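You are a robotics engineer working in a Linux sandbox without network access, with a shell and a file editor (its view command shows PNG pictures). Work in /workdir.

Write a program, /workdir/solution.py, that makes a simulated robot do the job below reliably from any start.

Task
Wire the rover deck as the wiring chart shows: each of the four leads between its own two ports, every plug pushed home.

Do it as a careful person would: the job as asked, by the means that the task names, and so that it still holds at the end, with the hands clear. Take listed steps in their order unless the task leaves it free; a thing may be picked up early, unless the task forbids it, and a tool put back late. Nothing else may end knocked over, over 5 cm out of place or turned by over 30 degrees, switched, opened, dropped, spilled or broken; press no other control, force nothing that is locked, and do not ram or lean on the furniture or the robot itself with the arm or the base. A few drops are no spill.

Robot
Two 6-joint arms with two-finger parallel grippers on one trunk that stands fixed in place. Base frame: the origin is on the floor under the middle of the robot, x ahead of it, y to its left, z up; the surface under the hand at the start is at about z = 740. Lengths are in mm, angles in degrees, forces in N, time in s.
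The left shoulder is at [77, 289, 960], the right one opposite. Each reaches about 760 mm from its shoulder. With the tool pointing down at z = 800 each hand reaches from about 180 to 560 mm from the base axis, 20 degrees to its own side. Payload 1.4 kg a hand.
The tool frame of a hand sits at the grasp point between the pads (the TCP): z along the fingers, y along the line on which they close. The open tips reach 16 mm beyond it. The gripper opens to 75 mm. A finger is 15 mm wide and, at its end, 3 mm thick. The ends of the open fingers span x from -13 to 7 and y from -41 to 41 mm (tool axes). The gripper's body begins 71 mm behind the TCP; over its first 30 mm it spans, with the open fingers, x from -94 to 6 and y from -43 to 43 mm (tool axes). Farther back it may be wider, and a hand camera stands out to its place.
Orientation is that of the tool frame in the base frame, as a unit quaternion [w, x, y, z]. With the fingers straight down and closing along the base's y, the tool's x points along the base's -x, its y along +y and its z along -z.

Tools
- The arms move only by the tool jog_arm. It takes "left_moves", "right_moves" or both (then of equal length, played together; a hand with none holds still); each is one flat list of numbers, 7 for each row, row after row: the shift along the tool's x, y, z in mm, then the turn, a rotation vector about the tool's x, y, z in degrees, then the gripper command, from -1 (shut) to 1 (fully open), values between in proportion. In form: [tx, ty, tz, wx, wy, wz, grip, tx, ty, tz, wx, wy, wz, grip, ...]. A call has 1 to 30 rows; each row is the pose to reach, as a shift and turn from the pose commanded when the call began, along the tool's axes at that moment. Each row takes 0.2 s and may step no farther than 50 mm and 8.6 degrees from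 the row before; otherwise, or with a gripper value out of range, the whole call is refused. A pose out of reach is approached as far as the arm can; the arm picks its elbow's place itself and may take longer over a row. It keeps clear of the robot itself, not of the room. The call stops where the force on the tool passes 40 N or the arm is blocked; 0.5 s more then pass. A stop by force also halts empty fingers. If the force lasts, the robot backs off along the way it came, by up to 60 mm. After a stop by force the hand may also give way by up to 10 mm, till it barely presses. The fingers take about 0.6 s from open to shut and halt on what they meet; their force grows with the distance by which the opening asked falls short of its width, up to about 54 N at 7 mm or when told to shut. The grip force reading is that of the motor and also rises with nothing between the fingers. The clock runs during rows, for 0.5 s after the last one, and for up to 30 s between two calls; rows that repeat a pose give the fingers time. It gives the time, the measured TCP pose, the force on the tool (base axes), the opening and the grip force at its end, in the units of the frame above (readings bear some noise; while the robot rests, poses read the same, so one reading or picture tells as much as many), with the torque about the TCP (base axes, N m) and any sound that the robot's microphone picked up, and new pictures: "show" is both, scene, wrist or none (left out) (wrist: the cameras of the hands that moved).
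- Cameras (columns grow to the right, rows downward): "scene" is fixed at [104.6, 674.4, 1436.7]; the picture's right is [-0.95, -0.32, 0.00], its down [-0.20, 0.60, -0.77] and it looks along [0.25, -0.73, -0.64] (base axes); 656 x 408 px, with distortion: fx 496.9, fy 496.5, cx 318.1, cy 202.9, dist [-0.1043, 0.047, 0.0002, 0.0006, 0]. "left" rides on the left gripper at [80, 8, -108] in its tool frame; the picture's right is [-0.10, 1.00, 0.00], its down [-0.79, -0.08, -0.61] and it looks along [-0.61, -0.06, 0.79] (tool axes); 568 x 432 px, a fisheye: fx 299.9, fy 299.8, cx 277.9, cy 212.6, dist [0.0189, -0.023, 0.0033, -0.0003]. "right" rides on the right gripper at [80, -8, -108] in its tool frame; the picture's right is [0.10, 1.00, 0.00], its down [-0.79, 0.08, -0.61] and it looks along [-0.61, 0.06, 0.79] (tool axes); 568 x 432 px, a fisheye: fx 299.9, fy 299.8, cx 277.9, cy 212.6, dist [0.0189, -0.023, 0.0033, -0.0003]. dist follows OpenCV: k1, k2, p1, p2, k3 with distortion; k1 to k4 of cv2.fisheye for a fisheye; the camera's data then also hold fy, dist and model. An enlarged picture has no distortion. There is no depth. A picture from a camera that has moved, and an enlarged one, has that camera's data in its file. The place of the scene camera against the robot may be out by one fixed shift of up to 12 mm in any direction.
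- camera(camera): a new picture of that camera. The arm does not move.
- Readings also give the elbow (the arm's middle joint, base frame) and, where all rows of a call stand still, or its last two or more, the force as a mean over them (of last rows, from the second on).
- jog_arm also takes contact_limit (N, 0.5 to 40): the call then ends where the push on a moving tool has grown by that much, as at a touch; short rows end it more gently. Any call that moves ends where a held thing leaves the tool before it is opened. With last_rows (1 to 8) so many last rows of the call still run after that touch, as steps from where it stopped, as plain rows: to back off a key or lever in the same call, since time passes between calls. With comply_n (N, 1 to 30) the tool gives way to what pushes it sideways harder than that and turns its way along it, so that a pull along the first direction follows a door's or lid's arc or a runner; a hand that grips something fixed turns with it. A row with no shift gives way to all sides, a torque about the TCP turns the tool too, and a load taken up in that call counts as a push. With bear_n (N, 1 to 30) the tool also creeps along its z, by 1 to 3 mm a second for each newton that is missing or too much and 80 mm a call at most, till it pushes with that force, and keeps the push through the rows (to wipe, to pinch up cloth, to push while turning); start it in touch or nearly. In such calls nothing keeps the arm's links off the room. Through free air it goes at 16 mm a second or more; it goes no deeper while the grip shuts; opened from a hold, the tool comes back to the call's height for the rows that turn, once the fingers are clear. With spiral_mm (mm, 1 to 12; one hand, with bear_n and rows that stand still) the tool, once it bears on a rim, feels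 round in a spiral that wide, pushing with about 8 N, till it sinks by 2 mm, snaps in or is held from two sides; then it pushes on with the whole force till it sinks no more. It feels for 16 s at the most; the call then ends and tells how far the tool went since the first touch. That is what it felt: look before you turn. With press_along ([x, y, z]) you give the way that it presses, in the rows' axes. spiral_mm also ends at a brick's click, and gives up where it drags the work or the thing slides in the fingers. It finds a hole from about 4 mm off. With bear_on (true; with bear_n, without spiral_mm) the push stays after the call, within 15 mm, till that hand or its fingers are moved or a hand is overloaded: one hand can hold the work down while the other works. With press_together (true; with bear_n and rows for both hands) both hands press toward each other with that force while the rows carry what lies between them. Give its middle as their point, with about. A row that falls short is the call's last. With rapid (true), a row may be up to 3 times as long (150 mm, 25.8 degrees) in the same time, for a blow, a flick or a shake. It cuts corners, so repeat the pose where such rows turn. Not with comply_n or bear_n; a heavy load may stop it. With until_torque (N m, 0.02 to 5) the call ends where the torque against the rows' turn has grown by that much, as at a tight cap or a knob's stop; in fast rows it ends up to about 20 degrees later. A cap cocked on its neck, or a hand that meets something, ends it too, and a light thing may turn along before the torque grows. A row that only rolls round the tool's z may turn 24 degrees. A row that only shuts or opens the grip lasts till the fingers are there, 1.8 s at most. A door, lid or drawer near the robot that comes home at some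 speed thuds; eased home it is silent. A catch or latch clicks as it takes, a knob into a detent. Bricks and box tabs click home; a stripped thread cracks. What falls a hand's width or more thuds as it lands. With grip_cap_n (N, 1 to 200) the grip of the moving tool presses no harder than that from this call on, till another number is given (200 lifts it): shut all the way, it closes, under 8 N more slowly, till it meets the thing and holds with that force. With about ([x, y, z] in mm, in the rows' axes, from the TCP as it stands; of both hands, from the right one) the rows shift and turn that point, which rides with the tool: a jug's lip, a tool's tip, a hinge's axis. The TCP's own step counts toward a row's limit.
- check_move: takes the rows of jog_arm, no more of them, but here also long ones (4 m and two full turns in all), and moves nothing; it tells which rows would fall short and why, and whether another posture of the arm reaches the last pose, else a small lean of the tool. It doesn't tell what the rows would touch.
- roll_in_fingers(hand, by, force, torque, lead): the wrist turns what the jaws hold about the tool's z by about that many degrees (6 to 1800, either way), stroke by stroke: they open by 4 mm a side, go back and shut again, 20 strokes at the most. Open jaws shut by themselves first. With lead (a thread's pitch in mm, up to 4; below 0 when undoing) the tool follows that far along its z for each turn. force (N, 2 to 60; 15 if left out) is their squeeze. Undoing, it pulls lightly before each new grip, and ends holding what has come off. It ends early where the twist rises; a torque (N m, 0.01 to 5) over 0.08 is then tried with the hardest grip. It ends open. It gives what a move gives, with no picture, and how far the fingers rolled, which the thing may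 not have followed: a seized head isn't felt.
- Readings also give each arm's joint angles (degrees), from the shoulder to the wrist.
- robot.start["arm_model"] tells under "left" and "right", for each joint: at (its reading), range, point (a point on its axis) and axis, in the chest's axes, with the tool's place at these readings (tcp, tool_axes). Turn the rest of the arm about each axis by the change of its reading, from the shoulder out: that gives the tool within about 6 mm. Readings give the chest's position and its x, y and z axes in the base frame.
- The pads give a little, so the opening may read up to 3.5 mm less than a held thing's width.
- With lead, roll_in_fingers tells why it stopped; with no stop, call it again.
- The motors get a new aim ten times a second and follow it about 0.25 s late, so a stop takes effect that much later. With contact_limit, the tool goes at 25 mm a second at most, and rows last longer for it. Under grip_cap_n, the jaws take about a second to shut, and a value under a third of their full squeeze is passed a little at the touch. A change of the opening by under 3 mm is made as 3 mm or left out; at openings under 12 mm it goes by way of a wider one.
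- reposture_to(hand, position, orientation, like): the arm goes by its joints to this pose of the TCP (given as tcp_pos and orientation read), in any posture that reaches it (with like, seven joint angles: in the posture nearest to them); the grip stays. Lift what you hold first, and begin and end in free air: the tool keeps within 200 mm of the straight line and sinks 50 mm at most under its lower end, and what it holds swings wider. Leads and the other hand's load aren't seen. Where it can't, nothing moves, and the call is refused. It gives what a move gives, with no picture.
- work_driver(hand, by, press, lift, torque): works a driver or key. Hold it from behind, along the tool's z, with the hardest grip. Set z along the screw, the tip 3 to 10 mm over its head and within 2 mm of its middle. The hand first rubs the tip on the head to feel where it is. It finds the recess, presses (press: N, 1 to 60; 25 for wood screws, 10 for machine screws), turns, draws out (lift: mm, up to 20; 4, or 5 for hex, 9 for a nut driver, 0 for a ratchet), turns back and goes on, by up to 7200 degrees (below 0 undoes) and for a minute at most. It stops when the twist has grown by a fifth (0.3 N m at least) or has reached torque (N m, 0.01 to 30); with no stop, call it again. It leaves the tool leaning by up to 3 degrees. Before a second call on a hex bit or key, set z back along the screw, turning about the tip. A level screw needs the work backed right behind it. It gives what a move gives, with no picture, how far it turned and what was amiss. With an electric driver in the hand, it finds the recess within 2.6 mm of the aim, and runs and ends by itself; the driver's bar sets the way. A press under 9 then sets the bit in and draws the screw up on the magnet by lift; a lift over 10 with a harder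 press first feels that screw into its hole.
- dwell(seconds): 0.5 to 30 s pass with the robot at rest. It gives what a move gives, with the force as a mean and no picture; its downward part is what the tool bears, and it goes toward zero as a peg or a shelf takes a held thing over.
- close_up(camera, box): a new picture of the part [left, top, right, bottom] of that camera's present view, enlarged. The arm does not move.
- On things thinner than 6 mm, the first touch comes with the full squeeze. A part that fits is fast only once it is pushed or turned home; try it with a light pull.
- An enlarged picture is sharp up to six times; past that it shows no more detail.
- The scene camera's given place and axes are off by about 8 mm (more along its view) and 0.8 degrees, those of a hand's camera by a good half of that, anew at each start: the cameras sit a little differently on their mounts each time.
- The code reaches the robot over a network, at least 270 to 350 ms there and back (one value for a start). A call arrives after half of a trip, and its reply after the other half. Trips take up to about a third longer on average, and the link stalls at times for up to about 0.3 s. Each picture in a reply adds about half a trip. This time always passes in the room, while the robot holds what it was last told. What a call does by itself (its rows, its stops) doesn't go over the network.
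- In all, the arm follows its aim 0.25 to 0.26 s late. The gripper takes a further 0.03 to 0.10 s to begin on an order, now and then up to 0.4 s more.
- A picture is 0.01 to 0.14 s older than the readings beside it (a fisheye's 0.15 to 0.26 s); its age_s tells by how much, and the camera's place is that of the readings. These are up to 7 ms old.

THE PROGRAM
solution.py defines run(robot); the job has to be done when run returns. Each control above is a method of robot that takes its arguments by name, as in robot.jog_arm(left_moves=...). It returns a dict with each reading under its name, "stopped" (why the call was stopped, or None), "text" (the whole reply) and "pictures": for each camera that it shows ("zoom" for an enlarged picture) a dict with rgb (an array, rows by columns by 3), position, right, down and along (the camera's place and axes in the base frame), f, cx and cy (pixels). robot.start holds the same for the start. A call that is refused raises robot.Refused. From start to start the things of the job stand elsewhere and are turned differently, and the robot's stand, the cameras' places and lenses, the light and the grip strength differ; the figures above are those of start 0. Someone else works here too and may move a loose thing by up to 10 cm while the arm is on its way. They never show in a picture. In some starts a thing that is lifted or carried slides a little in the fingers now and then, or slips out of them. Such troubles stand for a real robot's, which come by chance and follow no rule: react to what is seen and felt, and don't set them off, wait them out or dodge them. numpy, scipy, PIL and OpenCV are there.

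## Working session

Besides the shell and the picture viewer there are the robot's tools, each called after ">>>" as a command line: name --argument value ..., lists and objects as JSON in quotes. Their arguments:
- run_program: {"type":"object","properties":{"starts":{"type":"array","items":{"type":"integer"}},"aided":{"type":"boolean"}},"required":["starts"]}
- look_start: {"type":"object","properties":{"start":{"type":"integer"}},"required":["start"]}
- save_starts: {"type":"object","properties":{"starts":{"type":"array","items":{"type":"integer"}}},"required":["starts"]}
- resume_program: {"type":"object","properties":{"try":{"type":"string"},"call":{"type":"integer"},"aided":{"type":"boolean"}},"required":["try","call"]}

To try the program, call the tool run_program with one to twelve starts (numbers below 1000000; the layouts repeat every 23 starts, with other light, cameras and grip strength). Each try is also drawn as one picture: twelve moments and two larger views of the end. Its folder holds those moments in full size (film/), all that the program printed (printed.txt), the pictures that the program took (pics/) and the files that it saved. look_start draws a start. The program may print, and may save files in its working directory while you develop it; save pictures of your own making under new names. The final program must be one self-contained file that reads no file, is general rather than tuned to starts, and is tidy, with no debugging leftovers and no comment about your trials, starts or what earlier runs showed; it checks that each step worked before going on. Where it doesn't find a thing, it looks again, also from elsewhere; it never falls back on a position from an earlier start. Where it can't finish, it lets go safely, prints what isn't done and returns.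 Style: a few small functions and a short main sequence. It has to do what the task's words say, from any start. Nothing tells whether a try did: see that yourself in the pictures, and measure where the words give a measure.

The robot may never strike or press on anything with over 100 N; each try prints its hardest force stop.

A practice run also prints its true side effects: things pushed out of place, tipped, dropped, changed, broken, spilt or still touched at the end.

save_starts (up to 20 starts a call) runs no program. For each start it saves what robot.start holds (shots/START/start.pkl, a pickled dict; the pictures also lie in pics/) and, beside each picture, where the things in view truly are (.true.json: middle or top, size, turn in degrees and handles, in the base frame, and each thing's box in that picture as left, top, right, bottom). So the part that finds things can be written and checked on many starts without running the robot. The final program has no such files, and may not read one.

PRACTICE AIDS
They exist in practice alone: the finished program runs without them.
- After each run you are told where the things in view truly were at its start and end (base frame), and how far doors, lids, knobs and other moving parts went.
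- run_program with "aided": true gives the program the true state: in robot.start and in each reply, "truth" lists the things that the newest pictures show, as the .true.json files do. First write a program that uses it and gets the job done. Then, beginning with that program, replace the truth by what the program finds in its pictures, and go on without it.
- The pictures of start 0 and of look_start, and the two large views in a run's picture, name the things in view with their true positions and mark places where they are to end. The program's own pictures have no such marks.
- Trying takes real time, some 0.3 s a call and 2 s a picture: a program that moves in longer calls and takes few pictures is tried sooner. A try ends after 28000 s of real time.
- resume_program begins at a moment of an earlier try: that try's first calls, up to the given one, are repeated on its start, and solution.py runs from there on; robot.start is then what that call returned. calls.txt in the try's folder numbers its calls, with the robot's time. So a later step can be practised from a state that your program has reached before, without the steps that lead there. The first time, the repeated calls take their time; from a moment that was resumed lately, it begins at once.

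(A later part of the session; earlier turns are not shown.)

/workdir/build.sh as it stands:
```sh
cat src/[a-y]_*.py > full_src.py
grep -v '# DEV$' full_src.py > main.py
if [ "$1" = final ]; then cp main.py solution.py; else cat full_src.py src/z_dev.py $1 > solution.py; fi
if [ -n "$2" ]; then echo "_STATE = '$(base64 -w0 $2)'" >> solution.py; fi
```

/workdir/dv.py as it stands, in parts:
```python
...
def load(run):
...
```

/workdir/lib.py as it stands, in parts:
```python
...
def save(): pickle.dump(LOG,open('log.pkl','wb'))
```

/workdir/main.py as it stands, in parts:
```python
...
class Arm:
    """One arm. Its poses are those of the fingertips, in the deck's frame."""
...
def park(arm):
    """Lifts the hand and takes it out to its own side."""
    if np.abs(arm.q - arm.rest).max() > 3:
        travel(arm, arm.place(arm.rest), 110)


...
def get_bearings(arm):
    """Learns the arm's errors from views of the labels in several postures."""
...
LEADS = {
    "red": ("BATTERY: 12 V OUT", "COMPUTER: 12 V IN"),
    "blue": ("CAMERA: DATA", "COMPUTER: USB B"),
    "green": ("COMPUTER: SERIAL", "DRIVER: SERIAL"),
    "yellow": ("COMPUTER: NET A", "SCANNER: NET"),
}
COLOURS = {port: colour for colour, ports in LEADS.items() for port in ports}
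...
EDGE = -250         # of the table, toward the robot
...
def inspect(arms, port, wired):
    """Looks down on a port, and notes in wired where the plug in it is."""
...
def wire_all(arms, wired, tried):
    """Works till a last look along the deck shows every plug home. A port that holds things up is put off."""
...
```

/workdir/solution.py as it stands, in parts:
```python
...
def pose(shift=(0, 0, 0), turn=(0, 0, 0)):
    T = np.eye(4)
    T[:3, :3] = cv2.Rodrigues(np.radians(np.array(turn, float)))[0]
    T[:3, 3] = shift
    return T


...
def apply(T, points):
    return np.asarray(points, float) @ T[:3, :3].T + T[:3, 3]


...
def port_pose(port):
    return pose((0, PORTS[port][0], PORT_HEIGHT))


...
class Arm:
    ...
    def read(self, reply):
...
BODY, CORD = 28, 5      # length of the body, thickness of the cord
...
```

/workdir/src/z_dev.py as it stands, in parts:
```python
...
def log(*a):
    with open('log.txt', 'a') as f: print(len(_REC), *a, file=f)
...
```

```bash
cd /workdir && sed -n 990,1058p solution.py; ls runs/054_start507/film runs/055_start528/film; grep -v "jog_arm$\|close_up$\|check_move$\|camera$" runs/054_start507/calls.txt runs/055_start528/calls.txt runs/055_start519/calls.txt | head -20; python3 -c "
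from PIL import Image, ImageDraw
names=['364_left','376_zoom','379_left','394_left']
M=Image.new('RGB',(800*2,700*2))
for k,n in enumerate(names):
    i=Image.open(f'runs/055_start519/pics/{n}.png').convert('RGB'); s=min(800/i.width,700/i.height); i=i.resize((int(i.width*s),int(i.height*s)),Image.LANCZOS); ImageDraw.Draw(i).text((5,5),n,fill=(255,0,255)); M.paste(i,((k%2)*800,(k//2)*700))
M.save('/tmp/m519c.png')
"
```

```text
# ---------------------------------------------------------------- fetching a plug by its cord

def follow(view, colour, plug):
    """Poses along a plug's cord, 5 mm apart and facing the plug, as if all of it lay on the table."""
    eye, tail = view.camera[:3, 3], apply(plug, (-BODY - 9, 0, 0))
    path = [pose(tail + (tail - eye) * (tail[2] - CORD / 2) / (eye - tail)[2], (0, 0, heading_of(plug)))]
    strip, lost = grid((-8, 0, 0), (1, 0, 0), (0, 1, 0), 14, 5).reshape(-1, 3), 0
    while lost < 6 and len(path) < 100 and path[-1][0, 3] > EDGE + 5:
        steps = np.array(list(product((-1.5, 0, 1.5) if len(path) > 1 else range(-8, 9, 2), range(-40, 41, 5))))
        ways = [path[-1] @ pose((0, side, 0), (0, 0, turn)) for side, turn in steps]
        shares = coloured(view.colours(np.array([apply(way, strip) for way in ways])), colour, 0.28).mean(1)
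        best = np.argmax(shares - np.abs(steps) @ [0.03, 0.005])
        path.append(ways[best] @ pose((-5, 0, 0)))
        lost = 0 if shares[best] > 0.3 else lost + 1
    return path[:len(path) - lost]


def pulls(view, colour, plug, tried):
    """(cost, poses) of the ways to pull a point of the cord so that the loose plug comes into the open.

    plug is that one or, where it isn't seen, the lead's wired one. What hangs over the edge is hoisted.
    """
    path, unseen = follow(view, colour, plug), plug[2, 3] > PORT_HEIGHT - 5
    hanging = unseen and path[-1][0, 3] < EDGE + 40
    if unseen:
        path = [T @ pose(turn=(0, 0, 180)) for T in path[::-1]][0 if hanging else 7:]
    around, side = grid((0, 0, 0), (1, 0, 0), (0, 1, 0), 36, 34), np.sign(plug[1, 3])
    for i, hold in enumerate(path[3:45]):
        if EDGE + 18 < hold[0, 3] < -12:
            crowd = len(other_leads(view, colour, apply(hold, around), np.abs(around[..., 1]) < 6))
            if hanging:
                way = [pose((-80, (hold[1, 3] + plug[1, 3]) / 2, 170), (0, 0, 180)),
                       pose((-110, plug[1, 3] + 110 * side, 8), (0, 0, 180 + 30 * side))]
            else:
                way = [pose(hold[:3, 3] - apply(path[0], (16, 0, -5))) @ hold]
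                way[0][0, 3] = np.clip(way[0][0, 3], EDGE + 25, -110)
            yield 5 * i + crowd + max(0, hold[0, 3] + 85) + 50 * len(tried_on(hold, tried)), [hold, *way]


def tug(arms, colour, plug, wired, tried):
    """Draws a plug that no hand gets at into the open, by a free stretch of its cord."""
    view = go_over(arms, apply(plug, (-200 if plug[2, 3] > PORT_HEIGHT - 5 else -100, 0, 0)), 130).look()
    ways = [way for _, way in sorted(pulls(view, colour, plug, tried), key=lambda pull: pull[0])]
    for way, tilt, arm, turn in product(ways, (0, 15), nearest_first(arms, plug[1, 3]), (0, 180)):
        hands = [T @ hand_pose((0, 0, -CORD / 2), turn, tilt) for T in way]
        if all(is_clear(hand, 24, wired, 3) and in_reach(arm, hand, 30) for hand in hands):
            if all(take_turn(arms, arm).clears_trunk(hand) for hand in hands):
                break
    else:
        raise Trouble(f"no hand gets at the {colour} lead")
    tried.append((way[0], None))
    arm.opening = 24
    travel(arm, raised(hands[0], 40), 90)
    try:
        arm.approach(*[raised(hands[0], height) for height in (30, 10, -6)], pace=4)
        arm.grip(0)
        if not 0.5 < arm.width < 12:
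            raise Trouble(f"the fingers missed the {colour} cord")
        arm.go(*hands[1:], pace=15)
    finally:
        arm.grip(24)
        arm.go(raised(arm.hand, 50))


# ---------------------------------------------------------------- handling a plug

CARRY = 62                      # height of the fingertips on the way
# Newtons aimed at, row by row. The harder pushes end in a stop, whose recoil may draw the plug back.
runs/054_start507/film:
00_0s.png
01_36s.png
02_57s.png
03_96s.png
04_147s.png
05_188s.png
06_262s.png
07_330s.png
08_463s.png
09_650s.png
10_720s.png
11_818s.png

runs/055_start528/film:
00_0s.png
01_29s.png
02_65s.png
03_92s.png
04_122s.png
05_183s.png
06_232s.png
07_323s.png
08_411s.png
09_514s.png
10_709s.png
11_760s.png
runs/054_start507/calls.txt:1 1.0 s reposture_to
runs/054_start507/calls.txt:3 5.7 s reposture_to
runs/054_start507/calls.txt:181 386.5 s reposture_to
runs/054_start507/calls.txt:185 397.9 s reposture_to
runs/055_start528/calls.txt:1 1.4 s reposture_to
runs/055_start528/calls.txt:3 6.0 s reposture_to
runs/055_start528/calls.txt:110 222.2 s reposture_to
runs/055_start528/calls.txt:114 232.7 s reposture_to
runs/055_start528/calls.txt:281 570.0 s reposture_to
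runs/055_start528/calls.txt:283 575.4 s reposture_to
runs/055_start519/calls.txt:1 0.9 s reposture_to
runs/055_start519/calls.txt:3 5.6 s reposture_to
runs/055_start519/calls.txt:244 526.9 s reposture_to
runs/055_start519/calls.txt:284 608.3 s reposture_to
```

View /tmp/m519c.png

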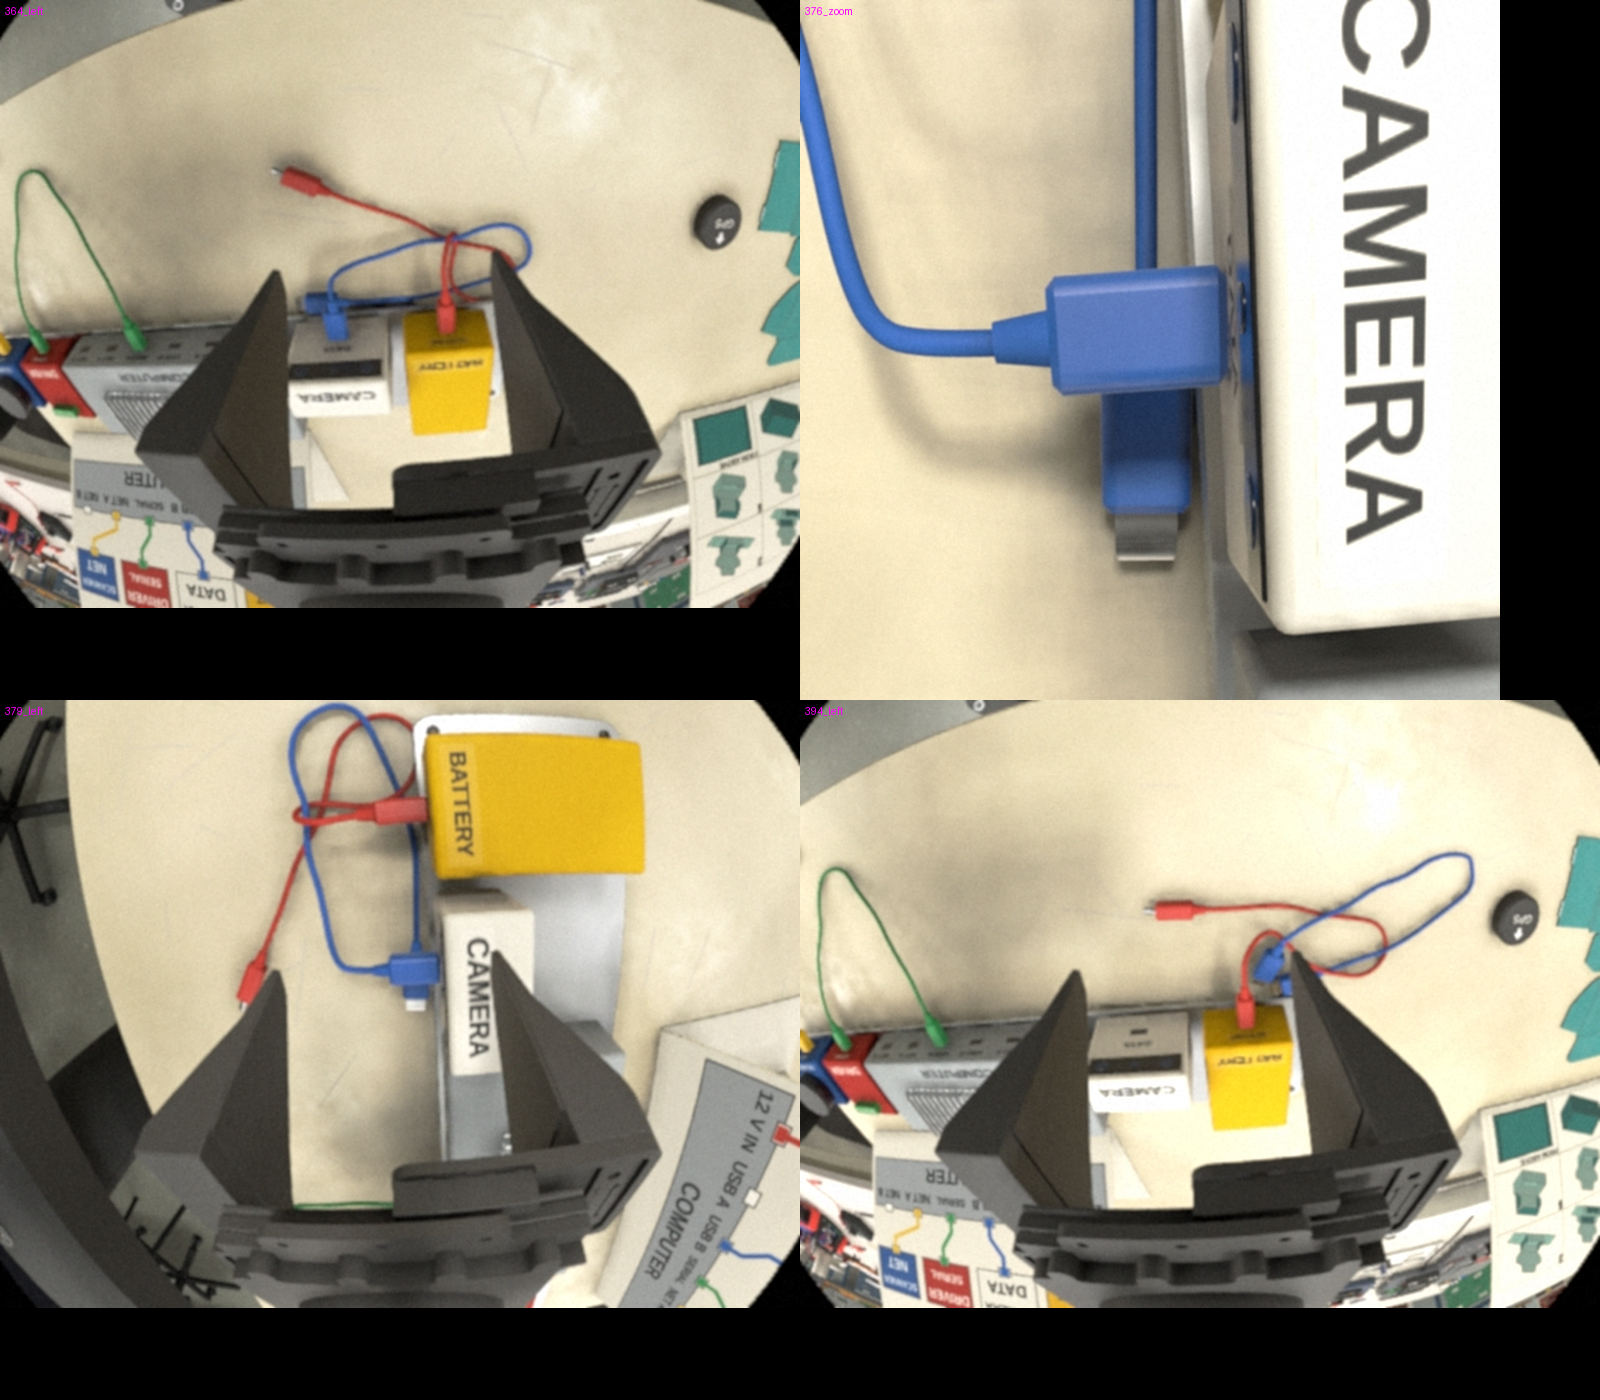

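```bash
cd /workdir && for f in $(grep -l "TUG" runs/*/log.txt); do echo "$f tugs=$(grep -c TUG $f) pops=$(grep -c 'pop' $f)"; done; echo; ls runs/*/log.txt | wc -l; grep -H -A6 "PULL" runs/04[5-9]*/log.txt runs/05*/log.txt | cut -c1-230 | head -150; cat src/f_tug.py | sed -n 38,70p; cat res.py | head -30
```

```text
runs/035_start39/log.txt tugs=1 pops=0
runs/036_start32/log.txt tugs=3 pops=0
runs/037_start33/log.txt tugs=1 pops=0
runs/038_start44/log.txt tugs=9 pops=0
runs/038_start45/log.txt tugs=1 pops=0
runs/038_start46/log.txt tugs=1 pops=0
runs/038_start50/log.txt tugs=1 pops=0
runs/038_start51/log.txt tugs=2 pops=0
runs/038_start53/log.txt tugs=5 pops=0
runs/038_start59/log.txt tugs=2 pops=0
runs/038_start62/log.txt tugs=3 pops=0
runs/040_start70/log.txt tugs=1 pops=0
runs/040_start74/log.txt tugs=1 pops=0
runs/040_start76/log.txt tugs=1 pops=0
runs/041_start120/log.txt tugs=1 pops=0
runs/051_start234/log.txt tugs=3 pops=0

128
runs/051_start234/log.txt:215 PULL right 0 0 [array([-101.44, -135.89,    2.5 ,   89.08]), array([-116.11, -189.43,    7.5 ,   89.08])]
runs/051_start234/log.txt-217 down [-1.29 -1.58  2.45] [-0.2  0.   8. ]
runs/051_start234/log.txt-219 width 2.1
runs/051_start234/log.txt-223 CHECKPOINT 5
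runs/051_start234/log.txt-226 reg 30
runs/051_start234/log.txt-226 inspect COMPUTER: SERIAL 0.00 [0. 0. 0. 0. 0. 0.]
runs/051_start234/log.txt-228 reg 17
--
runs/051_start234/log.txt:477 PULL left 0 180 [array([-77.38, -44.95,   2.5 ,  15.13]), array([-117.46,  -52.22,    7.5 ,   15.13])]
runs/051_start234/log.txt-480 down [-2.46  2.47  2.74] [-0.3  1.8  4.5]
runs/051_start234/log.txt-482 width 2.1
runs/051_start234/log.txt-486 CHECKPOINT 11
runs/051_start234/log.txt-490 reg 26
runs/051_start234/log.txt-490 inspect COMPUTER: SERIAL 0.99 [-0.44 -0.1   0.   -0.18  4.67  0.29]
runs/051_start234/log.txt-492 reg 17
--
runs/051_start234/log.txt:503 PULL right 15 0 [array([-91.77, -46.48,   2.5 ,  -3.99]), array([-146.68,  -37.26,    7.5 ,   -3.99])]
runs/051_start234/log.txt-505 down [0.2  1.55 1.89] [-1.3  0.1  7.8]
runs/051_start234/log.txt-507 width 2.0
runs/051_start234/log.txt-511 CHECKPOINT 12
runs/051_start234/log.txt-513 reg 27
runs/051_start234/log.txt-513 inspect COMPUTER: SERIAL 0.99 [-0.4  -0.08  0.   -0.14  4.74  0.16]
runs/051_start234/log.txt-515 reg 17


def tug(arms, colour, plug, wired, tried):
    """Draws a plug that no hand gets at into the open, by a free stretch of its cord."""
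    view = go_over(arms, apply(plug, (-200 if plug[2, 3] > PORT_HEIGHT - 5 else -100, 0, 0)), 130).look()
    ways = [way for _, way in sorted(pulls(view, colour, plug, tried), key=lambda pull: pull[0])]
    log('TUG', colour, parts(plug), len(ways))  # DEV
    for way, tilt, arm, turn in product(ways, (0, 15), nearest_first(arms, plug[1, 3]), (0, 180)):
        hands = [T @ hand_pose((0, 0, -CORD / 2), turn, tilt) for T in way]
        if all(is_clear(hand, 24, wired, 3) and in_reach(arm, hand, 30) for hand in hands):
            if all(take_turn(arms, arm).clears_trunk(hand) for hand in hands):
                break
    else:
        raise Trouble(f"no hand gets at the {colour} lead")
    log('PULL', arm.side, tilt, turn, [parts(T)[[0, 1, 2, 5]] for T in way])  # DEV
    tried.append((way[0], None))
    arm.opening = 24
    travel(arm, raised(hands[0], 40), 90)
    try:
        arm.approach(*[raised(hands[0], height) for height in (30, 10, -6)], pace=4)
        log('down', gap(hands[0], arm.hand)[:3], arm.force)  # DEV
        arm.zoom(arm.hand[:3, 3], 100)  # DEV
        arm.grip(0)
        log('width', arm.width)  # DEV
        if not 0.5 < arm.width < 12:
            raise Trouble(f"the fingers missed the {colour} cord")
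        arm.go(*hands[1:], pace=15)
        arm.look()  # DEV
    finally:
        arm.grip(24)
        arm.go(raised(arm.hand, 50))


@harness
def run(robot):
    arms, wired = restore(robot)
    wire_all(arms, wired, [])
    for arm in arms: park(arm)
    robot.jog_arm(left_moves=[0,0,0,0,0,0,0],show='both')grep: runs/04[5-9]*/log.txt: No such file or directory
```

```bash
cd /workdir && python3 - <<'E'
import pickle,glob,json
import numpy as np
fs=sorted(glob.glob('shots/*/pics/*scene*.true.json'))[:6]
for f in fs:
    for t in json.load(open(f)) if isinstance(json.load(open(f)),list) else json.load(open(f)).get('things',[]):
        if 'lead' in t.get('name',''): print(f.split('/')[1], {k:v for k,v in t.items() if k!='box'})
E
sed -n 125,150p solution.py; grep -n "^BODY\|^CORD\|^PLUGS\|^MIDDLE\|^PORT_HEIGHT" -A5 solution.py | head -50; sed -n 886,902p solution.py
```

```text
0 {'name': 'red deck lead', 'centre': [283.0, 155.0, 743.0], 'corners': [[252.0, 69.0, 746.0], [298.0, 65.0, 746.0], [304.0, 225.0, 742.0], [270.0, 226.0, 742.0]], 'top_z': 746.0}
0 {'name': 'blue deck lead', 'centre': [380.0, 186.0, 743.0], 'corners': [[343.0, 250.0, 742.0], [386.0, 96.0, 746.0], [430.0, 110.0, 746.0], [377.0, 260.0, 742.0]], 'top_z': 746.0}
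0 {'name': 'green deck lead', 'centre': [422.0, -109.0, 743.0], 'corners': [[404.0, -179.0, 742.0], [436.0, -185.0, 742.0], [448.0, -21.0, 746.0], [402.0, -20.0, 746.0]], 'top_z': 746.0}
0 {'name': 'yellow deck lead', 'centre': [237.0, -233.0, 742.0], 'corners': [[185.0, -296.0, 740.0], [218.0, -311.0, 742.0], [301.0, -156.0, 747.0], [259.0, -135.0, 747.0]], 'top_z': 747.0}
1 {'name': 'red deck lead', 'centre': [391.0, 102.0, 743.0], 'corners': [[354.0, 166.0, 742.0], [416.0, 7.0, 746.0], [419.0, 11.0, 746.0], [384.0, 176.0, 742.0]], 'top_z': 746.0}
1 {'name': 'blue deck lead', 'centre': [418.0, 193.0, 743.0], 'corners': [[387.0, 260.0, 742.0], [414.0, 102.0, 746.0], [459.0, 112.0, 746.0], [423.0, 267.0, 742.0]], 'top_z': 746.0}
1 {'name': 'green deck lead', 'centre': [439.0, -215.0, 743.0], 'corners': [[394.0, -272.0, 742.0], [426.0, -289.0, 742.0], [500.0, -148.0, 746.0], [458.0, -126.0, 746.0]], 'top_z': 746.0}
1 {'name': 'yellow deck lead', 'centre': [383.0, -204.0, 744.0], 'corners': [[354.0, -282.0, 742.0], [391.0, -283.0, 746.0], [417.0, -109.0, 747.0], [375.0, -105.0, 747.0]], 'top_z': 747.0}
10 {'name': 'red deck lead', 'centre': [359.0, 195.0, 743.0], 'corners': [[312.0, 118.0, 746.0], [356.0, 105.0, 746.0], [393.0, 260.0, 742.0], [361.0, 267.0, 742.0]], 'top_z': 746.0}
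10 {'name': 'blue deck lead', 'centre': [440.0, 148.0, 743.0], 'corners': [[411.0, 216.0, 742.0], [434.0, 57.0, 746.0], [479.0, 66.0, 746.0], [446.0, 222.0, 742.0]], 'top_z': 746.0}
10 {'name': 'green deck lead', 'centre': [440.0, -289.0, 743.0], 'corners': [[406.0, -355.0, 742.0], [437.0, -365.0, 742.0], [489.0, -214.0, 746.0], [448.0, -197.0, 746.0]], 'top_z': 746.0}
10 {'name': 'yellow deck lead', 'centre': [400.0, -189.0, 743.0], 'corners': [[357.0, -260.0, 742.0], [393.0, -269.0, 742.0], [451.0, -102.0, 747.0], [408.0, -90.0, 747.0]], 'top_z': 747.0}
11 {'name': 'red deck lead', 'centre': [332.0, 112.0, 744.0], 'corners': [[302.0, 25.0, 747.0], [347.0, 24.0, 746.0], [351.0, 183.0, 745.0], [318.0, 182.0, 747.0]], 'top_z': 747.0}
11 {'name': 'blue deck lead', 'centre': [369.0, 181.0, 744.0], 'corners': [[318.0, 231.0, 742.0], [395.0, 96.0, 747.0], [439.0, 118.0, 746.0], [346.0, 253.0, 742.0]], 'top_z': 747.0}
11 {'name': 'green deck lead', 'centre': [482.0, -285.0, 743.0], 'corners': [[420.0, -218.0, 746.0], [502.0, -355.0, 742.0], [533.0, -343.0, 742.0], [460.0, -196.0, 746.0]], 'top_z': 746.0}
11 {'name': 'yellow deck lead', 'centre': [245.0, -223.0, 743.0], 'corners': [[190.0, -284.0, 741.0], [223.0, -300.0, 742.0], [313.0, -148.0, 747.0], [272.0, -126.0, 747.0]], 'top_z': 747.0}
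12 {'name': 'red deck lead', 'centre': [252.0, 186.0, 743.0], 'corners': [[204.0, 240.0, 742.0], [272.0, 97.0, 746.0], [313.0, 118.0, 746.0], [233.0, 256.0, 742.0]], 'top_z': 746.0}
12 {'name': 'blue deck lead', 'centre': [421.0, 227.0, 743.0], 'corners': [[396.0, 296.0, 742.0], [410.0, 137.0, 746.0], [456.0, 143.0, 746.0], [431.0, 301.0, 742.0]], 'top_z': 746.0}
12 {'name': 'green deck lead', 'centre': [399.0, -298.0, 743.0], 'corners': [[370.0, -367.0, 742.0], [403.0, -372.0, 742.0], [442.0, -217.0, 746.0], [397.0, -206.0, 746.0]], 'top_z': 746.0}
12 {'name': 'yellow deck lead', 'centre': [315.0, -236.0, 743.0], 'corners': [[278.0, -142.0, 747.0], [307.0, -318.0, 742.0], [343.0, -311.0, 742.0], [324.0, -136.0, 747.0]], 'top_z': 747.0}
13 {'name': 'red deck lead', 'centre': [356.0, 208.0, 744.0], 'corners': [[295.0, 141.0, 746.0], [338.0, 119.0, 747.0], [402.0, 265.0, 746.0], [372.0, 278.0, 742.0]], 'top_z': 747.0}
13 {'name': 'blue deck lead', 'centre': [380.0, 238.0, 746.0], 'corners': [[332.0, 293.0, 747.0], [403.0, 149.0, 747.0], [443.0, 172.0, 746.0], [363.0, 310.0, 749.0]], 'top_z': 749.0}
13 {'name': 'green deck lead', 'centre': [434.0, -225.0, 743.0], 'corners': [[415.0, -295.0, 742.0], [447.0, -301.0, 742.0], [461.0, -138.0, 746.0], [415.0, -135.0, 746.0]], 'top_z': 746.0}
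13 {'name': 'yellow deck lead', 'centre': [339.0, -211.0, 743.0], 'corners': [[275.0, -134.0, 747.0], [358.0, -291.0, 742.0], [390.0, -273.0, 742.0], [316.0, -113.0, 747.0]], 'top_z': 747.0}
TABLE = 740
PORT_HEIGHT = 36
LABEL_HEIGHT = PORT_HEIGHT + 14.7
ROUND, USB, JACK, NET = (6.6, 0), (13.4, 5.8), (4.4, 0), (13, 9)
# name: (y, rim of the hole, size of the label's letters, light letters on dark)
PORTS = {
    "BATTERY: 12 V OUT": (262.5, ROUND, 4.54, False),
    "CAMERA: DATA": (175.1, USB, 5.9, False),
    "COMPUTER: 12 V IN": (100, ROUND, 5.72, False),
    "COMPUTER: USB A": (60, USB, 5.72, False),
    "COMPUTER: USB B": (20, USB, 5.72, False),
    "COMPUTER: SERIAL": (-20, JACK, 5.5, False),
    "COMPUTER: NET A": (-60, NET, 5.88, False),
    "COMPUTER: NET B": (-100, NET, 5.88, False),
    "DRIVER: SERIAL": (-171.8, JACK, 5.5, True),
    "SCANNER: NET": (-259.4, NET, 5.9, True),
}
# letter: (width, its strokes as x y x y ...), capitals being 69 high
FONT = {
    " ": (28, ""),
    "1": (56, "12 52 29 65 30 69 30 5|11 5 48 5"),
    "2": (56, "11 52 16 61 28 64 40 61 44 50 39 39 14 17 10 5 47 5"),
    "A": (72, "8 -2 36 70 64 -2|18 23 54 23"),
    "B": (72, "42 36 53 41 56 50 54 59 44 64 14 64 14 5 44 5 56 10 60 20 56 31 42 36 14 36"),
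    "D": (72, "14 64 38 64 53 57 61 43 61 26 53 12 38 5 14 5 14 64"),
    "E": (67, "56 64 14 64 14 5 58 5|14 35 53 35"),
126:PORT_HEIGHT = 36
127-LABEL_HEIGHT = PORT_HEIGHT + 14.7
128-ROUND, USB, JACK, NET = (6.6, 0), (13.4, 5.8), (4.4, 0), (13, 9)
129-# name: (y, rim of the hole, size of the label's letters, light letters on dark)
130-PORTS = {
131-    "BATTERY: 12 V OUT": (262.5, ROUND, 4.54, False),
--
607:PLUGS = {"red": (13, 13, 9), "blue": (17, 12, 9), "green": (12, 12, 14), "yellow": (16, 14, 13)}
608-FLAT_NOSED = ("blue", "yellow")
609:BODY, CORD = 28, 5      # length of the body, thickness of the cord
610:MIDDLE = np.array([-BODY / 2, 0, 0])
611-
612-
613-@lru_cache(None)
614-def plug_shape(colour):
615-    """Corners of a plug's body and of its strain relief."""
    return plug, other_leads(view, colour, apply(level(plug), around), own)


def is_clear(hand, opening, wired, margin):
    """Whether the fingers and the camera keep off the deck and off the plugs in it."""
    fingers = [(-front * (10 + 1.07 * up), side * (opening / 2 + thick * (3 + 0.3 * up)), -up)
               for up in range(0, 88, 2) for front in (0, 0.5, 1) for side in (1, -1) for thick in (0, 1)]
    box = np.array(list(product((-1, -0.5, 0, 0.5, 1), repeat=3)))
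    body, camera = box * [50, 43, 15] + [-50, 0, -102], box * [24, 31, 24] + [74, 0, -124]
    x, y, z = apply(hand, np.vstack([fingers, body, camera])).T
    hits = [(x > front - margin) & (np.abs(y - middle) < half + margin) & (z < top + margin)
            for front, middle, half, top in BLOCKS]
    hits += [(x > -45 - margin) & (np.abs(y - PORTS[port][0]) < 9 + margin) & (np.abs(z - PORT_HEIGHT) < 7 + margin)
             for port in wired]
    return not np.any(hits)
```

```bash
cd /workdir && sed -n 268,345p solution.py; python3 - <<'E'
import glob,os
zs=sorted(int(os.path.basename(f).split('_')[0]) for f in glob.glob('runs/055_start519/pics/*_zoom.png'))
cs=[int(l.split()[0]) for l in open('runs/055_start519/calls.txt') if l.strip().endswith('close_up')]
print(len(zs),len(cs)); print([(z,c) for z,c in zip(zs,cs) if 225<z<400])
E
sed -n 1,37p src/f_tug.py | head -5; ls shots | head -40; cat lib.py | head -60
```

```text
    stops = 0       # a stop of either arm makes the robot forget the commanded pose of both

    def __init__(self, robot, side):
        self.robot, self.side, self.outward = robot, side, 1 if side == "left" else -1
        model, chest = robot.start["arm_model"][side], np.array(robot.start["chest position"])
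        self.zero, self.limits = np.array(model["at"])[JOINTS], np.array(model["range"])[JOINTS].T
        self.pivots, self.axes = np.array(model["point"])[JOINTS] + chest, np.array(model["axis"])[JOINTS]
        self.home = frame(model["tcp"] + chest, model["tool_axes"])
        self.lens = View(robot.start["pictures"][side])
        grey = self.lens.rgb[-50:, 220:340].mean((0, 1))
        self.cast = grey / grey[1] / GRIPPER_GREY
        self.mount = inv(self.home) @ self.lens.camera
        self.eye = inv(FINGERTIPS) @ self.mount
        self.base, self.errors, self.sightings = pose((0, 0, -TABLE)), np.zeros(len(ERROR_SIZES)), []
        self.q = self.aim = self.zero
        self.rest = self.angles(hand_pose((270, 340 * self.outward, 190), 0, 0))
        self.opening, self.anchored, self.snapped = 75, None, False
        self.read(robot.start)

    def chain(self, q):
        """The TCP in the robot's frame, and each joint's effect on it per degree."""
        T, pivots, axes = np.eye(4), [], []
        for pivot, axis, angle in zip(self.pivots, self.axes, q - self.zero):
            pivots.append(apply(T, pivot))
            axes.append(T[:3, :3] @ axis)
            turn = pose(turn=axis * angle)
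            turn[:3, 3] = pivot - turn[:3, :3] @ pivot
            T = T @ turn
        T = T @ self.home
        return T, np.hstack([np.radians(np.cross(axes, T[:3, 3] - pivots)), axes]).T

    def unchain(self, tcp, q):
        """The joint angles near q for a TCP, or None."""
        weight = np.array([1, 1, 1, 3, 3, 3])
        for _ in range(40):
            T, effect = self.chain(q)
            miss, effect = gap(T, tcp) * weight, effect * weight[:, None]
            if norm(miss) < 0.02:
                return q
            step = np.linalg.solve(effect.T @ effect + 0.02 * np.eye(6), effect.T @ miss)
            q = np.clip(q + step * min(1, 20 / np.abs(step).max()), *self.limits)
        return None

    def flaws(self, q, errors):
        """What the errors add before the joints, to them, and after them."""
        sag = np.r_[0, errors[9:12] * self.chain(q)[1][2, 1:4] / 5, 0, 0]
        return pose(errors[:3]) @ self.base, errors[3:9] + sag, FINGERTIPS @ pose(errors[12:15], errors[15:])

    def place(self, q, errors=None):
        before, offsets, after = self.flaws(q, self.errors if errors is None else errors)
        return before @ self.chain(q + offsets)[0] @ after

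    def angles(self, T, near=None):
        """The joint readings at which the hand truly stands at T, or None."""
        q = self.q if near is None else near
        for _ in range(2):
            before, offsets, after = self.flaws(q, self.errors)
            q = self.unchain(inv(before) @ T @ inv(after), q + offsets)
            if q is None:
                return None
            q = q - offsets
        return q

    @property
    def hand(self):
        return self.place(self.q)

    def learn(self, view):
        """Refits the arm's errors with one more registered view, which counts the most."""
        self.sightings.append((view.q, view.camera @ inv(self.eye)))

        def misses(errors):
            off = [gap(self.place(q, errors), seen) / [0.7, 1, 0.6, 0.15, 0.3, 0.2] for q, seen in self.sightings]
            return np.r_[np.ravel(off), 2 * off[-1], errors / ERROR_SIZES]

        self.errors = least_squares(misses, self.errors, x_scale=ERROR_SIZES, max_nfev=6).x

148 148
[(226, 187), (231, 191), (234, 194), (237, 197), (247, 206), (252, 210), (253, 211), (256, 214), (259, 217), (263, 221), (265, 223), (270, 227), (273, 230), (276, 233), (281, 237), (283, 239), (290, 246), (292, 248), (294, 250), (297, 253), (301, 256), (306, 261), (308, 263), (312, 267), (314, 269), (318, 272), (322, 276), (328, 282), (339, 292), (343, 296), (350, 302), (352, 304), (360, 312), (362, 314), (368, 319), (372, 323), (376, 327), (390, 340), (392, 342), (395, 345), (396, 346)]
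# ---------------------------------------------------------------- fetching a plug by its cord

def follow(view, colour, plug):
    """Poses along a plug's cord, 5 mm apart and facing the plug, as if all of it lay on the table."""
    eye, tail = view.camera[:3, 3], apply(plug, (-BODY - 9, 0, 0))
0
1
10
11
12
13
14
15
16
17
18
19
2
20
21
22
3
300
301
302
303
304
305
306
307
308
309
310
311
312
313
314
315
316
317
318
319
320
321
322
import numpy as np, pickle, cv2
from scipy.spatial.transform import Rotation as Rot
np.set_printoptions(precision=2,suppress=True,linewidth=200)
LOG=[]
def log(*a):
    with open('log.txt','a') as f: print(*a,file=f)
def quat(q): return Rot.from_quat([q[1],q[2],q[3],q[0]]).as_matrix()
def rv(w): return cv2.Rodrigues(np.radians(np.array(w,float)))[0]
def rvec(R): return Rot.from_matrix(R).as_rotvec(degrees=True)
def tool(yaw,pitch,roll=0):
    return rv([0,0,yaw])@rv([roll,0,0])@rv([0,180-pitch,0])
class Kin:
    def __init__(s,start,side):
        m=start['arm_model'][side]; J=[0,1,3,4,5,6]
        s.q0=np.array(m['at'])[J]; s.lim=np.array(m['range'])[J]
        s.pt=np.array(m['point'])[J]+start['chest position']; s.ax=np.array(m['axis'])[J]
        s.p0=np.array(m['tcp'])+start['chest position']; s.R0=np.array(m['tool_axes']).T
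    def fk(s,q):
        R=np.eye(3); t=np.zeros(3); P=[];A=[]
        for p,a,d in zip(s.pt,s.ax,q-s.q0):
            P.append(R@p+t); A.append(R@a)
            r=rv(a*d); t=t+R@(p-r@p); R=R@r
        p=R@s.p0+t; A=np.array(A)
        Jm=np.vstack([np.radians(np.cross(A,p-np.array(P))).T,A.T])
        return p,R@s.R0,Jm
    def ik(s,p,R,q=None):
        q=s.q0.copy() if q is None else q.copy()
        W=np.array([1,1,1,3,3,3.])
        for i in range(60):
            pp,RR,J=s.fk(q); e=np.r_[p-pp,rvec(R@RR.T)]*W
            if np.abs(e).max()<0.01: break
            J=J*W[:,None]; d=np.linalg.solve(J.T@J+0.02*np.eye(6),J.T@e)
            q=np.clip(q+d*min(1,15/np.abs(d).max()),*s.lim.T)
        return q,np.linalg.norm(e)
class Arm:
    def __init__(s,robot,side):
        s.robot=robot; s.side=side; s.r=robot.start; s.kin=Kin(robot.start,side)
        s.p=np.array(s.r[side+'_tcp_pos']); s.R=quat(s.r[side+'_orientation']); s.grip=1
    @property
    def pos(s): return np.array(s.r[s.side+'_tcp_pos'])
    @property
    def rot(s): return quat(s.r[s.side+'_orientation'])
    @property
    def q(s): return np.array(s.r[s.side+'_joint angles'])[[0,1,3,4,5,6]]
    def rows(s,poses,tag='',**kw):
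        rows=[]
        for p,R in poses: rows+=[*(s.R.T@(p-s.p)),*rvec(s.R.T@R),s.grip]
        s.r=s.robot.jog_arm(**{s.side+'_moves':[float(x) for x in rows]},**kw)
        s.p,s.R=poses[-1]
        s.r['cmd']=(s.side,s.p,s.R); s.r['tag']=tag; LOG.append(s.r)
        qc,e=s.kin.ik(s.p,s.R,s.q); qm,e2=s.kin.ik(s.pos,s.rot,s.q)
        log(s.robot._n,tag,s.side[0],'cmd',s.p,'err',s.pos-s.p,'rot',rvec(s.rot@s.R.T),'dq',qm-qc,s.r['stopped'],'F',s.r[s.side+'_contact_force'],'w',s.r[s.side+'_grip_width'],s.r[s.side+'_grasp_force'],s.r['time'])
        return s.r
    def go(s,p,R=None,grip=None,step=30,hold=1,**kw):
        if grip is not None: s.grip=grip
        if R is None: R=s.R
        p=np.array(p,float); d=p-s.p; w=rvec(s.R.T@R)
        n=int(max(1,np.ceil(np.linalg.norm(d)/step),np.ceil(np.linalg.norm(w)/7)))
        return s.rows([(s.p+d*i/n,s.R@rv(w*i/n)) for i in list(range(1,n+1))+[n]*hold],**kw)
    def zoom(s,box,tag='',cam=None):
```

>>> save_starts --starts '[519]'

```text
shots/519: start.pkl, pics/000_scene.true.json, pics/000_right.true.json, pics/000_left.true.json
```

```bash
cd /workdir && cp -r src src_054 && sed -n 345,470p solution.py; cat fv.py | head -40
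```

```text
    def read(self, reply):
        tcp = pose(reply[self.side + "_tcp_pos"])
        tcp[:3, :3] = Rotation.from_quat(np.roll(reply[self.side + "_orientation"], -1)).as_matrix()
        rough = np.array(reply[self.side + "_joint angles"])[JOINTS]
        exact = self.unchain(tcp, rough)
        self.q = rough if exact is None else exact
        self.width = reply[self.side + "_grip_width"]
        self.force = np.array(reply[self.side + "_contact_force"])

    def ask(self, control, **arguments):
        try:
            return getattr(self.robot, control)(**arguments)
        except self.robot.Refused as refusal:
            self.halt(refusal)

    def halt(self, reason):
        self.aim, Arm.stops = self.q, Arm.stops + 1
        raise Trouble(f"the {self.side} arm halted: {reason}")

    def play(self, goals, rapid=False):
        """Sends joint aims, one a row, or more rows where a step is too long for one."""
        aims = [self.aim]
        for goal in np.clip(goals, self.limits[0] + 1, self.limits[1] - 1):
            step = gap(self.chain(aims[-1])[0], self.chain(goal)[0]) / (3 if rapid else 1)
            aims += list(np.linspace(aims[-1], goal, int(max(norm(step[:3]) / 46, norm(step[3:]) / 8.2)) + 2)[1:])
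        for row in range(1, len(aims), 30):
            origin, rows = inv(self.chain(self.aim)[0]), []
            for self.aim in aims[row:row + 30]:
                rows += [*parts(origin @ self.chain(self.aim)[0]), self.opening / 37.5 - 1]
            reply = self.ask("jog_arm", **{self.side + "_moves": [float(x) for x in rows]}, rapid=rapid)
            self.read(reply)
            for sound in re.findall("snap|pop", reply["text"].partition("heard:")[2].partition("\n")[0]):
                self.snapped = sound == "snap"
            if reply["stopped"] or "out of reach" in reply["text"]:
                self.halt(reply["stopped"] or "a row fell short")

    def anchor(self):
        """In free air: makes the robot's commanded pose the aim again, as rows count from it."""
        if self.anchored != Arm.stops:
            tcp = self.chain(self.aim)[0]
            turn = np.roll(Rotation.from_matrix(tcp[:3, :3]).as_quat(), 1)
            self.read(self.ask("reposture_to", hand=self.side, position=tcp[:3, 3].tolist(),
                               orientation=turn.tolist(), like=np.insert(self.aim, 2, 0).tolist()))
            self.anchored = Arm.stops

    def glide(self, goals, pace=35):
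        """Runs the aim through joint angles, pace mm a row at most."""
        aims, last = [], self.aim
        for goal in goals:
            step = gap(self.chain(last)[0], self.chain(goal)[0])
            rows = int(max(norm(step[:3]) / pace, np.abs(goal - last).max() / 5, norm(step[3:]) / 7)) + 1
            aims += list(np.linspace(last, goal, rows + 1)[1:])
            last = goal
        self.play(aims)

    def go(self, *goals, pace=35):
        """Moves the hand through poses, in straight lines where the joints allow."""
        path, T = [self.q], self.hand
        for goal in goals:
            end = self.reach(goal, path[-1])
            step = gap(T, goal)
            count = int(max(norm(step[:3]) / pace, np.abs(end - path[-1]).max() / 6)) + 1
            for share, q in zip(np.linspace(0, 1, count + 1)[1:], np.linspace(path[-1], end, count + 1)[1:]):
                between = self.place(q)
                between[:3, 3] = T[:3, 3] + share * step[:3]
                straight = self.angles(between, q)
                path.append(q if straight is None else straight)
            T = goal
        self.glide([q + FRICTION * np.clip((q - last) / 0.2, -1, 1) for last, q in zip(path, path[1:])], pace * 1.3)

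    def approach(self, start, near, end, pace=8):
        """Moves through three close poses so that each joint ends on a known side of its friction."""
        start, near, end = (self.reach(T) for T in (start, near, end))
        way = np.where(end > start, 1, -1)
        start = near - way * np.maximum(way * (near - start), RUN_UP)
        self.glide([start - way * FRICTION, start - way * FRICTION, near + way * FRICTION, end + way * FRICTION], pace)

    def pressing(self, point, force):
        """How far the aims must lie beyond the joints for a point of the hand to press with a force."""
        levers = [apply(self.place(self.q + step) - self.place(self.q - step), point) for step in np.eye(6) / 2]
        return np.degrees(np.dot(levers, force)) / 1000 / STIFFNESS

    def reach(self, T, near=None):
        postures = (self.angles(T, seed) for seed in (near, self.rest))
        return first((q for q in postures if q is not None), f"the {self.side} arm can't reach that far")

    def clears_trunk(self, T):
        """Whether the robot's own check lets the hand down to T, with room to spare."""
        origin, tcp = inv(self.chain(self.aim)[0]), self.chain(self.reach(T, self.rest))[0]
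        rows = [float(x) for up in (50, 0) for x in (*parts(origin @ pose((-12, 0, up)) @ tcp), 0)]
        return "would meet" not in self.ask("check_move", **{self.side + "_moves": rows})["text"]

    def grip(self, opening):
        self.opening = opening
        self.play([self.aim] * 2)

    def seen(self, picture):
        view = View(picture)
        view.rgb = balanced(view.rgb, self.cast)
        q = self.unchain(view.camera @ inv(self.mount), self.q)
        view.q = self.q if q is None else q
        view.camera = self.place(view.q) @ self.eye
        return view

    def look(self):
        return self.seen(self.ask("camera", camera=self.side)["pictures"][self.side])

    def zoom(self, point, half):
        """A close-up of half pixels to each side of a point."""
        size = np.array(self.lens.rgb.shape[1::-1])
        middle = np.clip(self.lens.project(point, self.hand @ self.eye), half, size - half)
        box = [int(x) for x in (*(middle - half), *(middle + half))]
        return self.seen(self.ask("close_up", camera=self.side, box=box)["pictures"]["zoom"])


# ---------------------------------------------------------------- getting the bearings

HUES = {"red": 0, "yellow": 47, "green": 138, "blue": 220}
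HUE_RANGES = {"red": 16, "yellow": 16, "green": 30, "blue": 20}


def coloured(rgb, colour, least=0.4, leeway=0):
    """Where a picture has a lead's colour, with at least that saturation."""
    hue, saturation, value = cv2.split(cv2.cvtColor(rgb, cv2.COLOR_RGB2HSV))
    near = np.abs((hue - HUES[colour] + 180) % 360 - 180) < HUE_RANGES[colour] + leeway
# usage: fv.py RUN call call ...  : draws the last plug fit made after each call
from dv import *
from main import *
run=sys.argv[1]; st,rec=load(run); F=pickle.load(open(sorted(glob.glob(f'runs/{run}*'))[0]+'/fits.pkl','rb'))
ims=[]
for n in map(int,sys.argv[2:]):
    fs=[f for f in F if f[0]==n-1]
    if not fs: print('no fit',n); continue
    i,cam,c,guess,slack,(plug,share)=max(fs,key=lambda f:f[5][1])
    v=View(pic(rec[n-1][2]['pictures']['zoom'])); v.camera=cam
    im=drawfit(v,c,plug,size=330,half=22); cv2.putText(im,'%d %.2f'%(n,share),(4,16),0,0.5,(255,0,255),1); ims.append(im)
mont(ims,'v/m.png',cols=min(4,len(ims)))
```

```bash
cd /workdir && python3 - <<'E'
import glob,json
import numpy as np
from itertools import permutations
out={}
for f in sorted(glob.glob('shots/*/pics/*scene*.true.json')):
    d=json.load(open(f)); d=d if isinstance(d,list) else d.get('things',[])
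    for t in d:
        if 'deck lead' in t.get('name','') and len(t['corners'])==4:
            c=np.array(t['corners']); s=np.linalg.norm(c-np.roll(c,1,0),axis=1)
            out.setdefault(t['name'],[]).append(round(np.sort(s)[-2:].sum()+np.sort(s)[0]))
for k,v in out.items(): print(k,np.percentile(v,[0,10,50,90,100]))
E
python3 - <<'E'
import re
p='/workdir/src/f_tug.py'
s=open(p).read()
old_head='''def pulls(view, colour, plug, tried):'''
new_head='''def tethered(goal, port, slack):
    """A pose brought so near to a port, first along the deck, that a slack length of cord reaches its plug."""
    tail = apply(port_pose(port), (-BODY - 9, 0, 0))
    out = max(goal[0, 3] - tail[0], -slack)
    room = np.sqrt(slack ** 2 - out ** 2)
    return pose((tail[0] + out - goal[0, 3], np.clip(goal[1, 3], tail[1] - room, tail[1] + room) - goal[1, 3], 0)) @ goal


def pulls(view, colour, plug, wired, tried):'''
print(old_head in s)
E
grep -n "def port_pose" -A6 solution.py; grep -n "def pose" -A8 solution.py; awk '{ if (length>120) print FILENAME": "FNR": "length }' solution.py
```

```text
red deck lead [343. 349. 350. 351. 352.]
blue deck lead [346. 354. 355. 356. 356.]
green deck lead [354. 355. 356. 357. 357.]
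yellow deck lead [387. 389. 391. 392. 393.]
True
164:def port_pose(port):
165-    return pose((0, PORTS[port][0], PORT_HEIGHT))
166-
167-
168-@lru_cache(None)
169-def lettering(text, height):
170-    """The text drawn height pixels high, and the offsets of its letters from its middle."""
32:def pose(shift=(0, 0, 0), turn=(0, 0, 0)):
33-    T = np.eye(4)
34-    T[:3, :3] = cv2.Rodrigues(np.radians(np.array(turn, float)))[0]
35-    T[:3, 3] = shift
36-    return T
37-
38-
39-def frame(origin, axes):
40-    T = pose(origin)
```

```bash
cd /workdir && python3 - <<'E'
p='/workdir/src/f_tug.py'
s=open(p).read()
s=s.replace('''# ---------------------------------------------------------------- fetching a plug by its cord

''','''# ---------------------------------------------------------------- fetching a plug by its cord

CORD_LENGTH = 320       # of the shortest lead, less what rises to a port


''')
s=s.replace('''def pulls(view, colour, plug, tried):''','''def tethered(goal, port, slack):
    """A pose drawn toward a port, first along the deck, till so much slack cord reaches it from the plug there."""
    tail, goal = apply(port_pose(port), (-BODY - 9, 0, 0))[:2], goal.copy()
    out = max(goal[0, 3] - tail[0], -slack)
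    room = np.sqrt(slack ** 2 - out ** 2)
    goal[:2, 3] = tail + (out, np.clip(goal[1, 3] - tail[1], -room, room))
    return goal


def pulls(view, colour, plug, wired, tried):''')
s=s.replace('''    for i, hold in enumerate(path[3:45]):''','''    for i, hold in enumerate(path[3:45], 3):''')
s=s.replace('''                way[0][0, 3] = np.clip(way[0][0, 3], EDGE + 25, -110)
''','''                way[0][0, 3] = np.clip(way[0][0, 3], EDGE + 25, -110)
                for port in wired.keys() & LEADS[colour]:
                    way = [tethered(way[0], port, 5 * (len(path) - i) if unseen else CORD_LENGTH - 5 * i)]
''')
s=s.replace('sorted(pulls(view, colour, plug, tried),','sorted(pulls(view, colour, plug, wired, tried),')
open(p,'w').write(s)
E
diff src_054/f_tug.py src/f_tug.py; grep -n "def get_bearings" -A28 src/*.py | cut -d- -f3- | head -50; grep -n "def park" -A14 main.py
cat > rs519.py <<'E'
@harness
def run(robot):
    now, robot.start = robot.start, _pk.loads(_b64.b64decode(_STATE))
    arms = [Arm(robot, side) for side in ("left", "right")]
    for arm in arms:
        arm.read(now); arm.aim = arm.q
    for arm in arms: park(arm)
    for arm in arms: get_bearings(arm)
    wired, tried = {}, []
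    for port in COLOURS: inspect(arms, port, wired)
    log('WIRED', list(wired))
    wire_all(arms, wired, tried)
    for arm in arms: park(arm)
    robot.jog_arm(left_moves=[0,0,0,0,0,0,0],show='both')
E
sh build.sh rs519.py shots/519/start.pkl; ls -la solution.py; python3 -c "import solution"
```

```text
2a3,5
> CORD_LENGTH = 320       # of the shortest lead, less what rises to a port
> 
> 
18c21,30
< def pulls(view, colour, plug, tried):
---
> def tethered(goal, port, slack):
>     """A pose drawn toward a port, first along the deck, till so much slack cord reaches it from the plug there."""
>     tail, goal = apply(port_pose(port), (-BODY - 9, 0, 0))[:2], goal.copy()
>     out = max(goal[0, 3] - tail[0], -slack)
>     room = np.sqrt(slack ** 2 - out ** 2)
>     goal[:2, 3] = tail + (out, np.clip(goal[1, 3] - tail[1], -room, room))
>     return goal
> 
> 
> def pulls(view, colour, plug, wired, tried):
28c40
<     for i, hold in enumerate(path[3:45]):
---
>     for i, hold in enumerate(path[3:45], 3):
36a49,50
>                 for port in wired.keys() & LEADS[colour]:
>                     way = [tethered(way[0], port, 5 * (len(path) - i) if unseen else CORD_LENGTH - 5 * i)]
43c57
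<     ways = [way for _, way in sorted(pulls(view, colour, plug, tried), key=lambda pull: pull[0])]
---
>     ways = [way for _, way in sorted(pulls(view, colour, plug, wired, tried), key=lambda pull: pull[0])]
src/d_setup.py:129:def get_bearings(arm):
    """Learns the arm's errors from views of the labels in several postures."""
    find_fingers(arm)
    find_deck(arm)
    for x, y, z, heading, tilt in ((-70, 20, 90, 0, 35), (-80, 70, 85, -45, 25), (-110, 110, 110, 35, 20),
                                   (-60, 210, 80, 0, 35)):
        goal = hand_pose((x, y * arm.outward, z), heading * arm.outward, tilt)
        if arm.angles(goal) is not None:
            arm.go(goal)
            view = arm.zoom((0, goal[1, 3] - x * np.tan(np.radians(heading * arm.outward)) / 2, LABEL_HEIGHT), 120)
            if register(view, 14, 14):
                arm.learn(view)
    park(arm)


550:def park(arm):
551-    """Lifts the hand and takes it out to its own side."""
552-    if np.abs(arm.q - arm.rest).max() > 3:
553-        travel(arm, arm.place(arm.rest), 110)
554-
555-
556-def find_fingers(arm):
557-    """Measures where the camera sits against the fingertips, with the bare table behind them."""
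558-    brightest, last = 0, None
559-    arm.anchor()
560-    for x, y in ((280, 150), (300, 110), (270, 70), (290, 190), (310, 50), (260, 120)):
561-        arm.go(hand_pose((x, y * arm.outward, 130), 0, 0))
562-        view = arm.zoom(arm.hand[:3, 3], 112)
563-        view.rgb = brightest = np.maximum(view.rgb, brightest)
564-        tips = fingertips(view, arm.eye)
-rw-r--r-- 1 agent agent 3110824 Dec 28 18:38 solution.py
```

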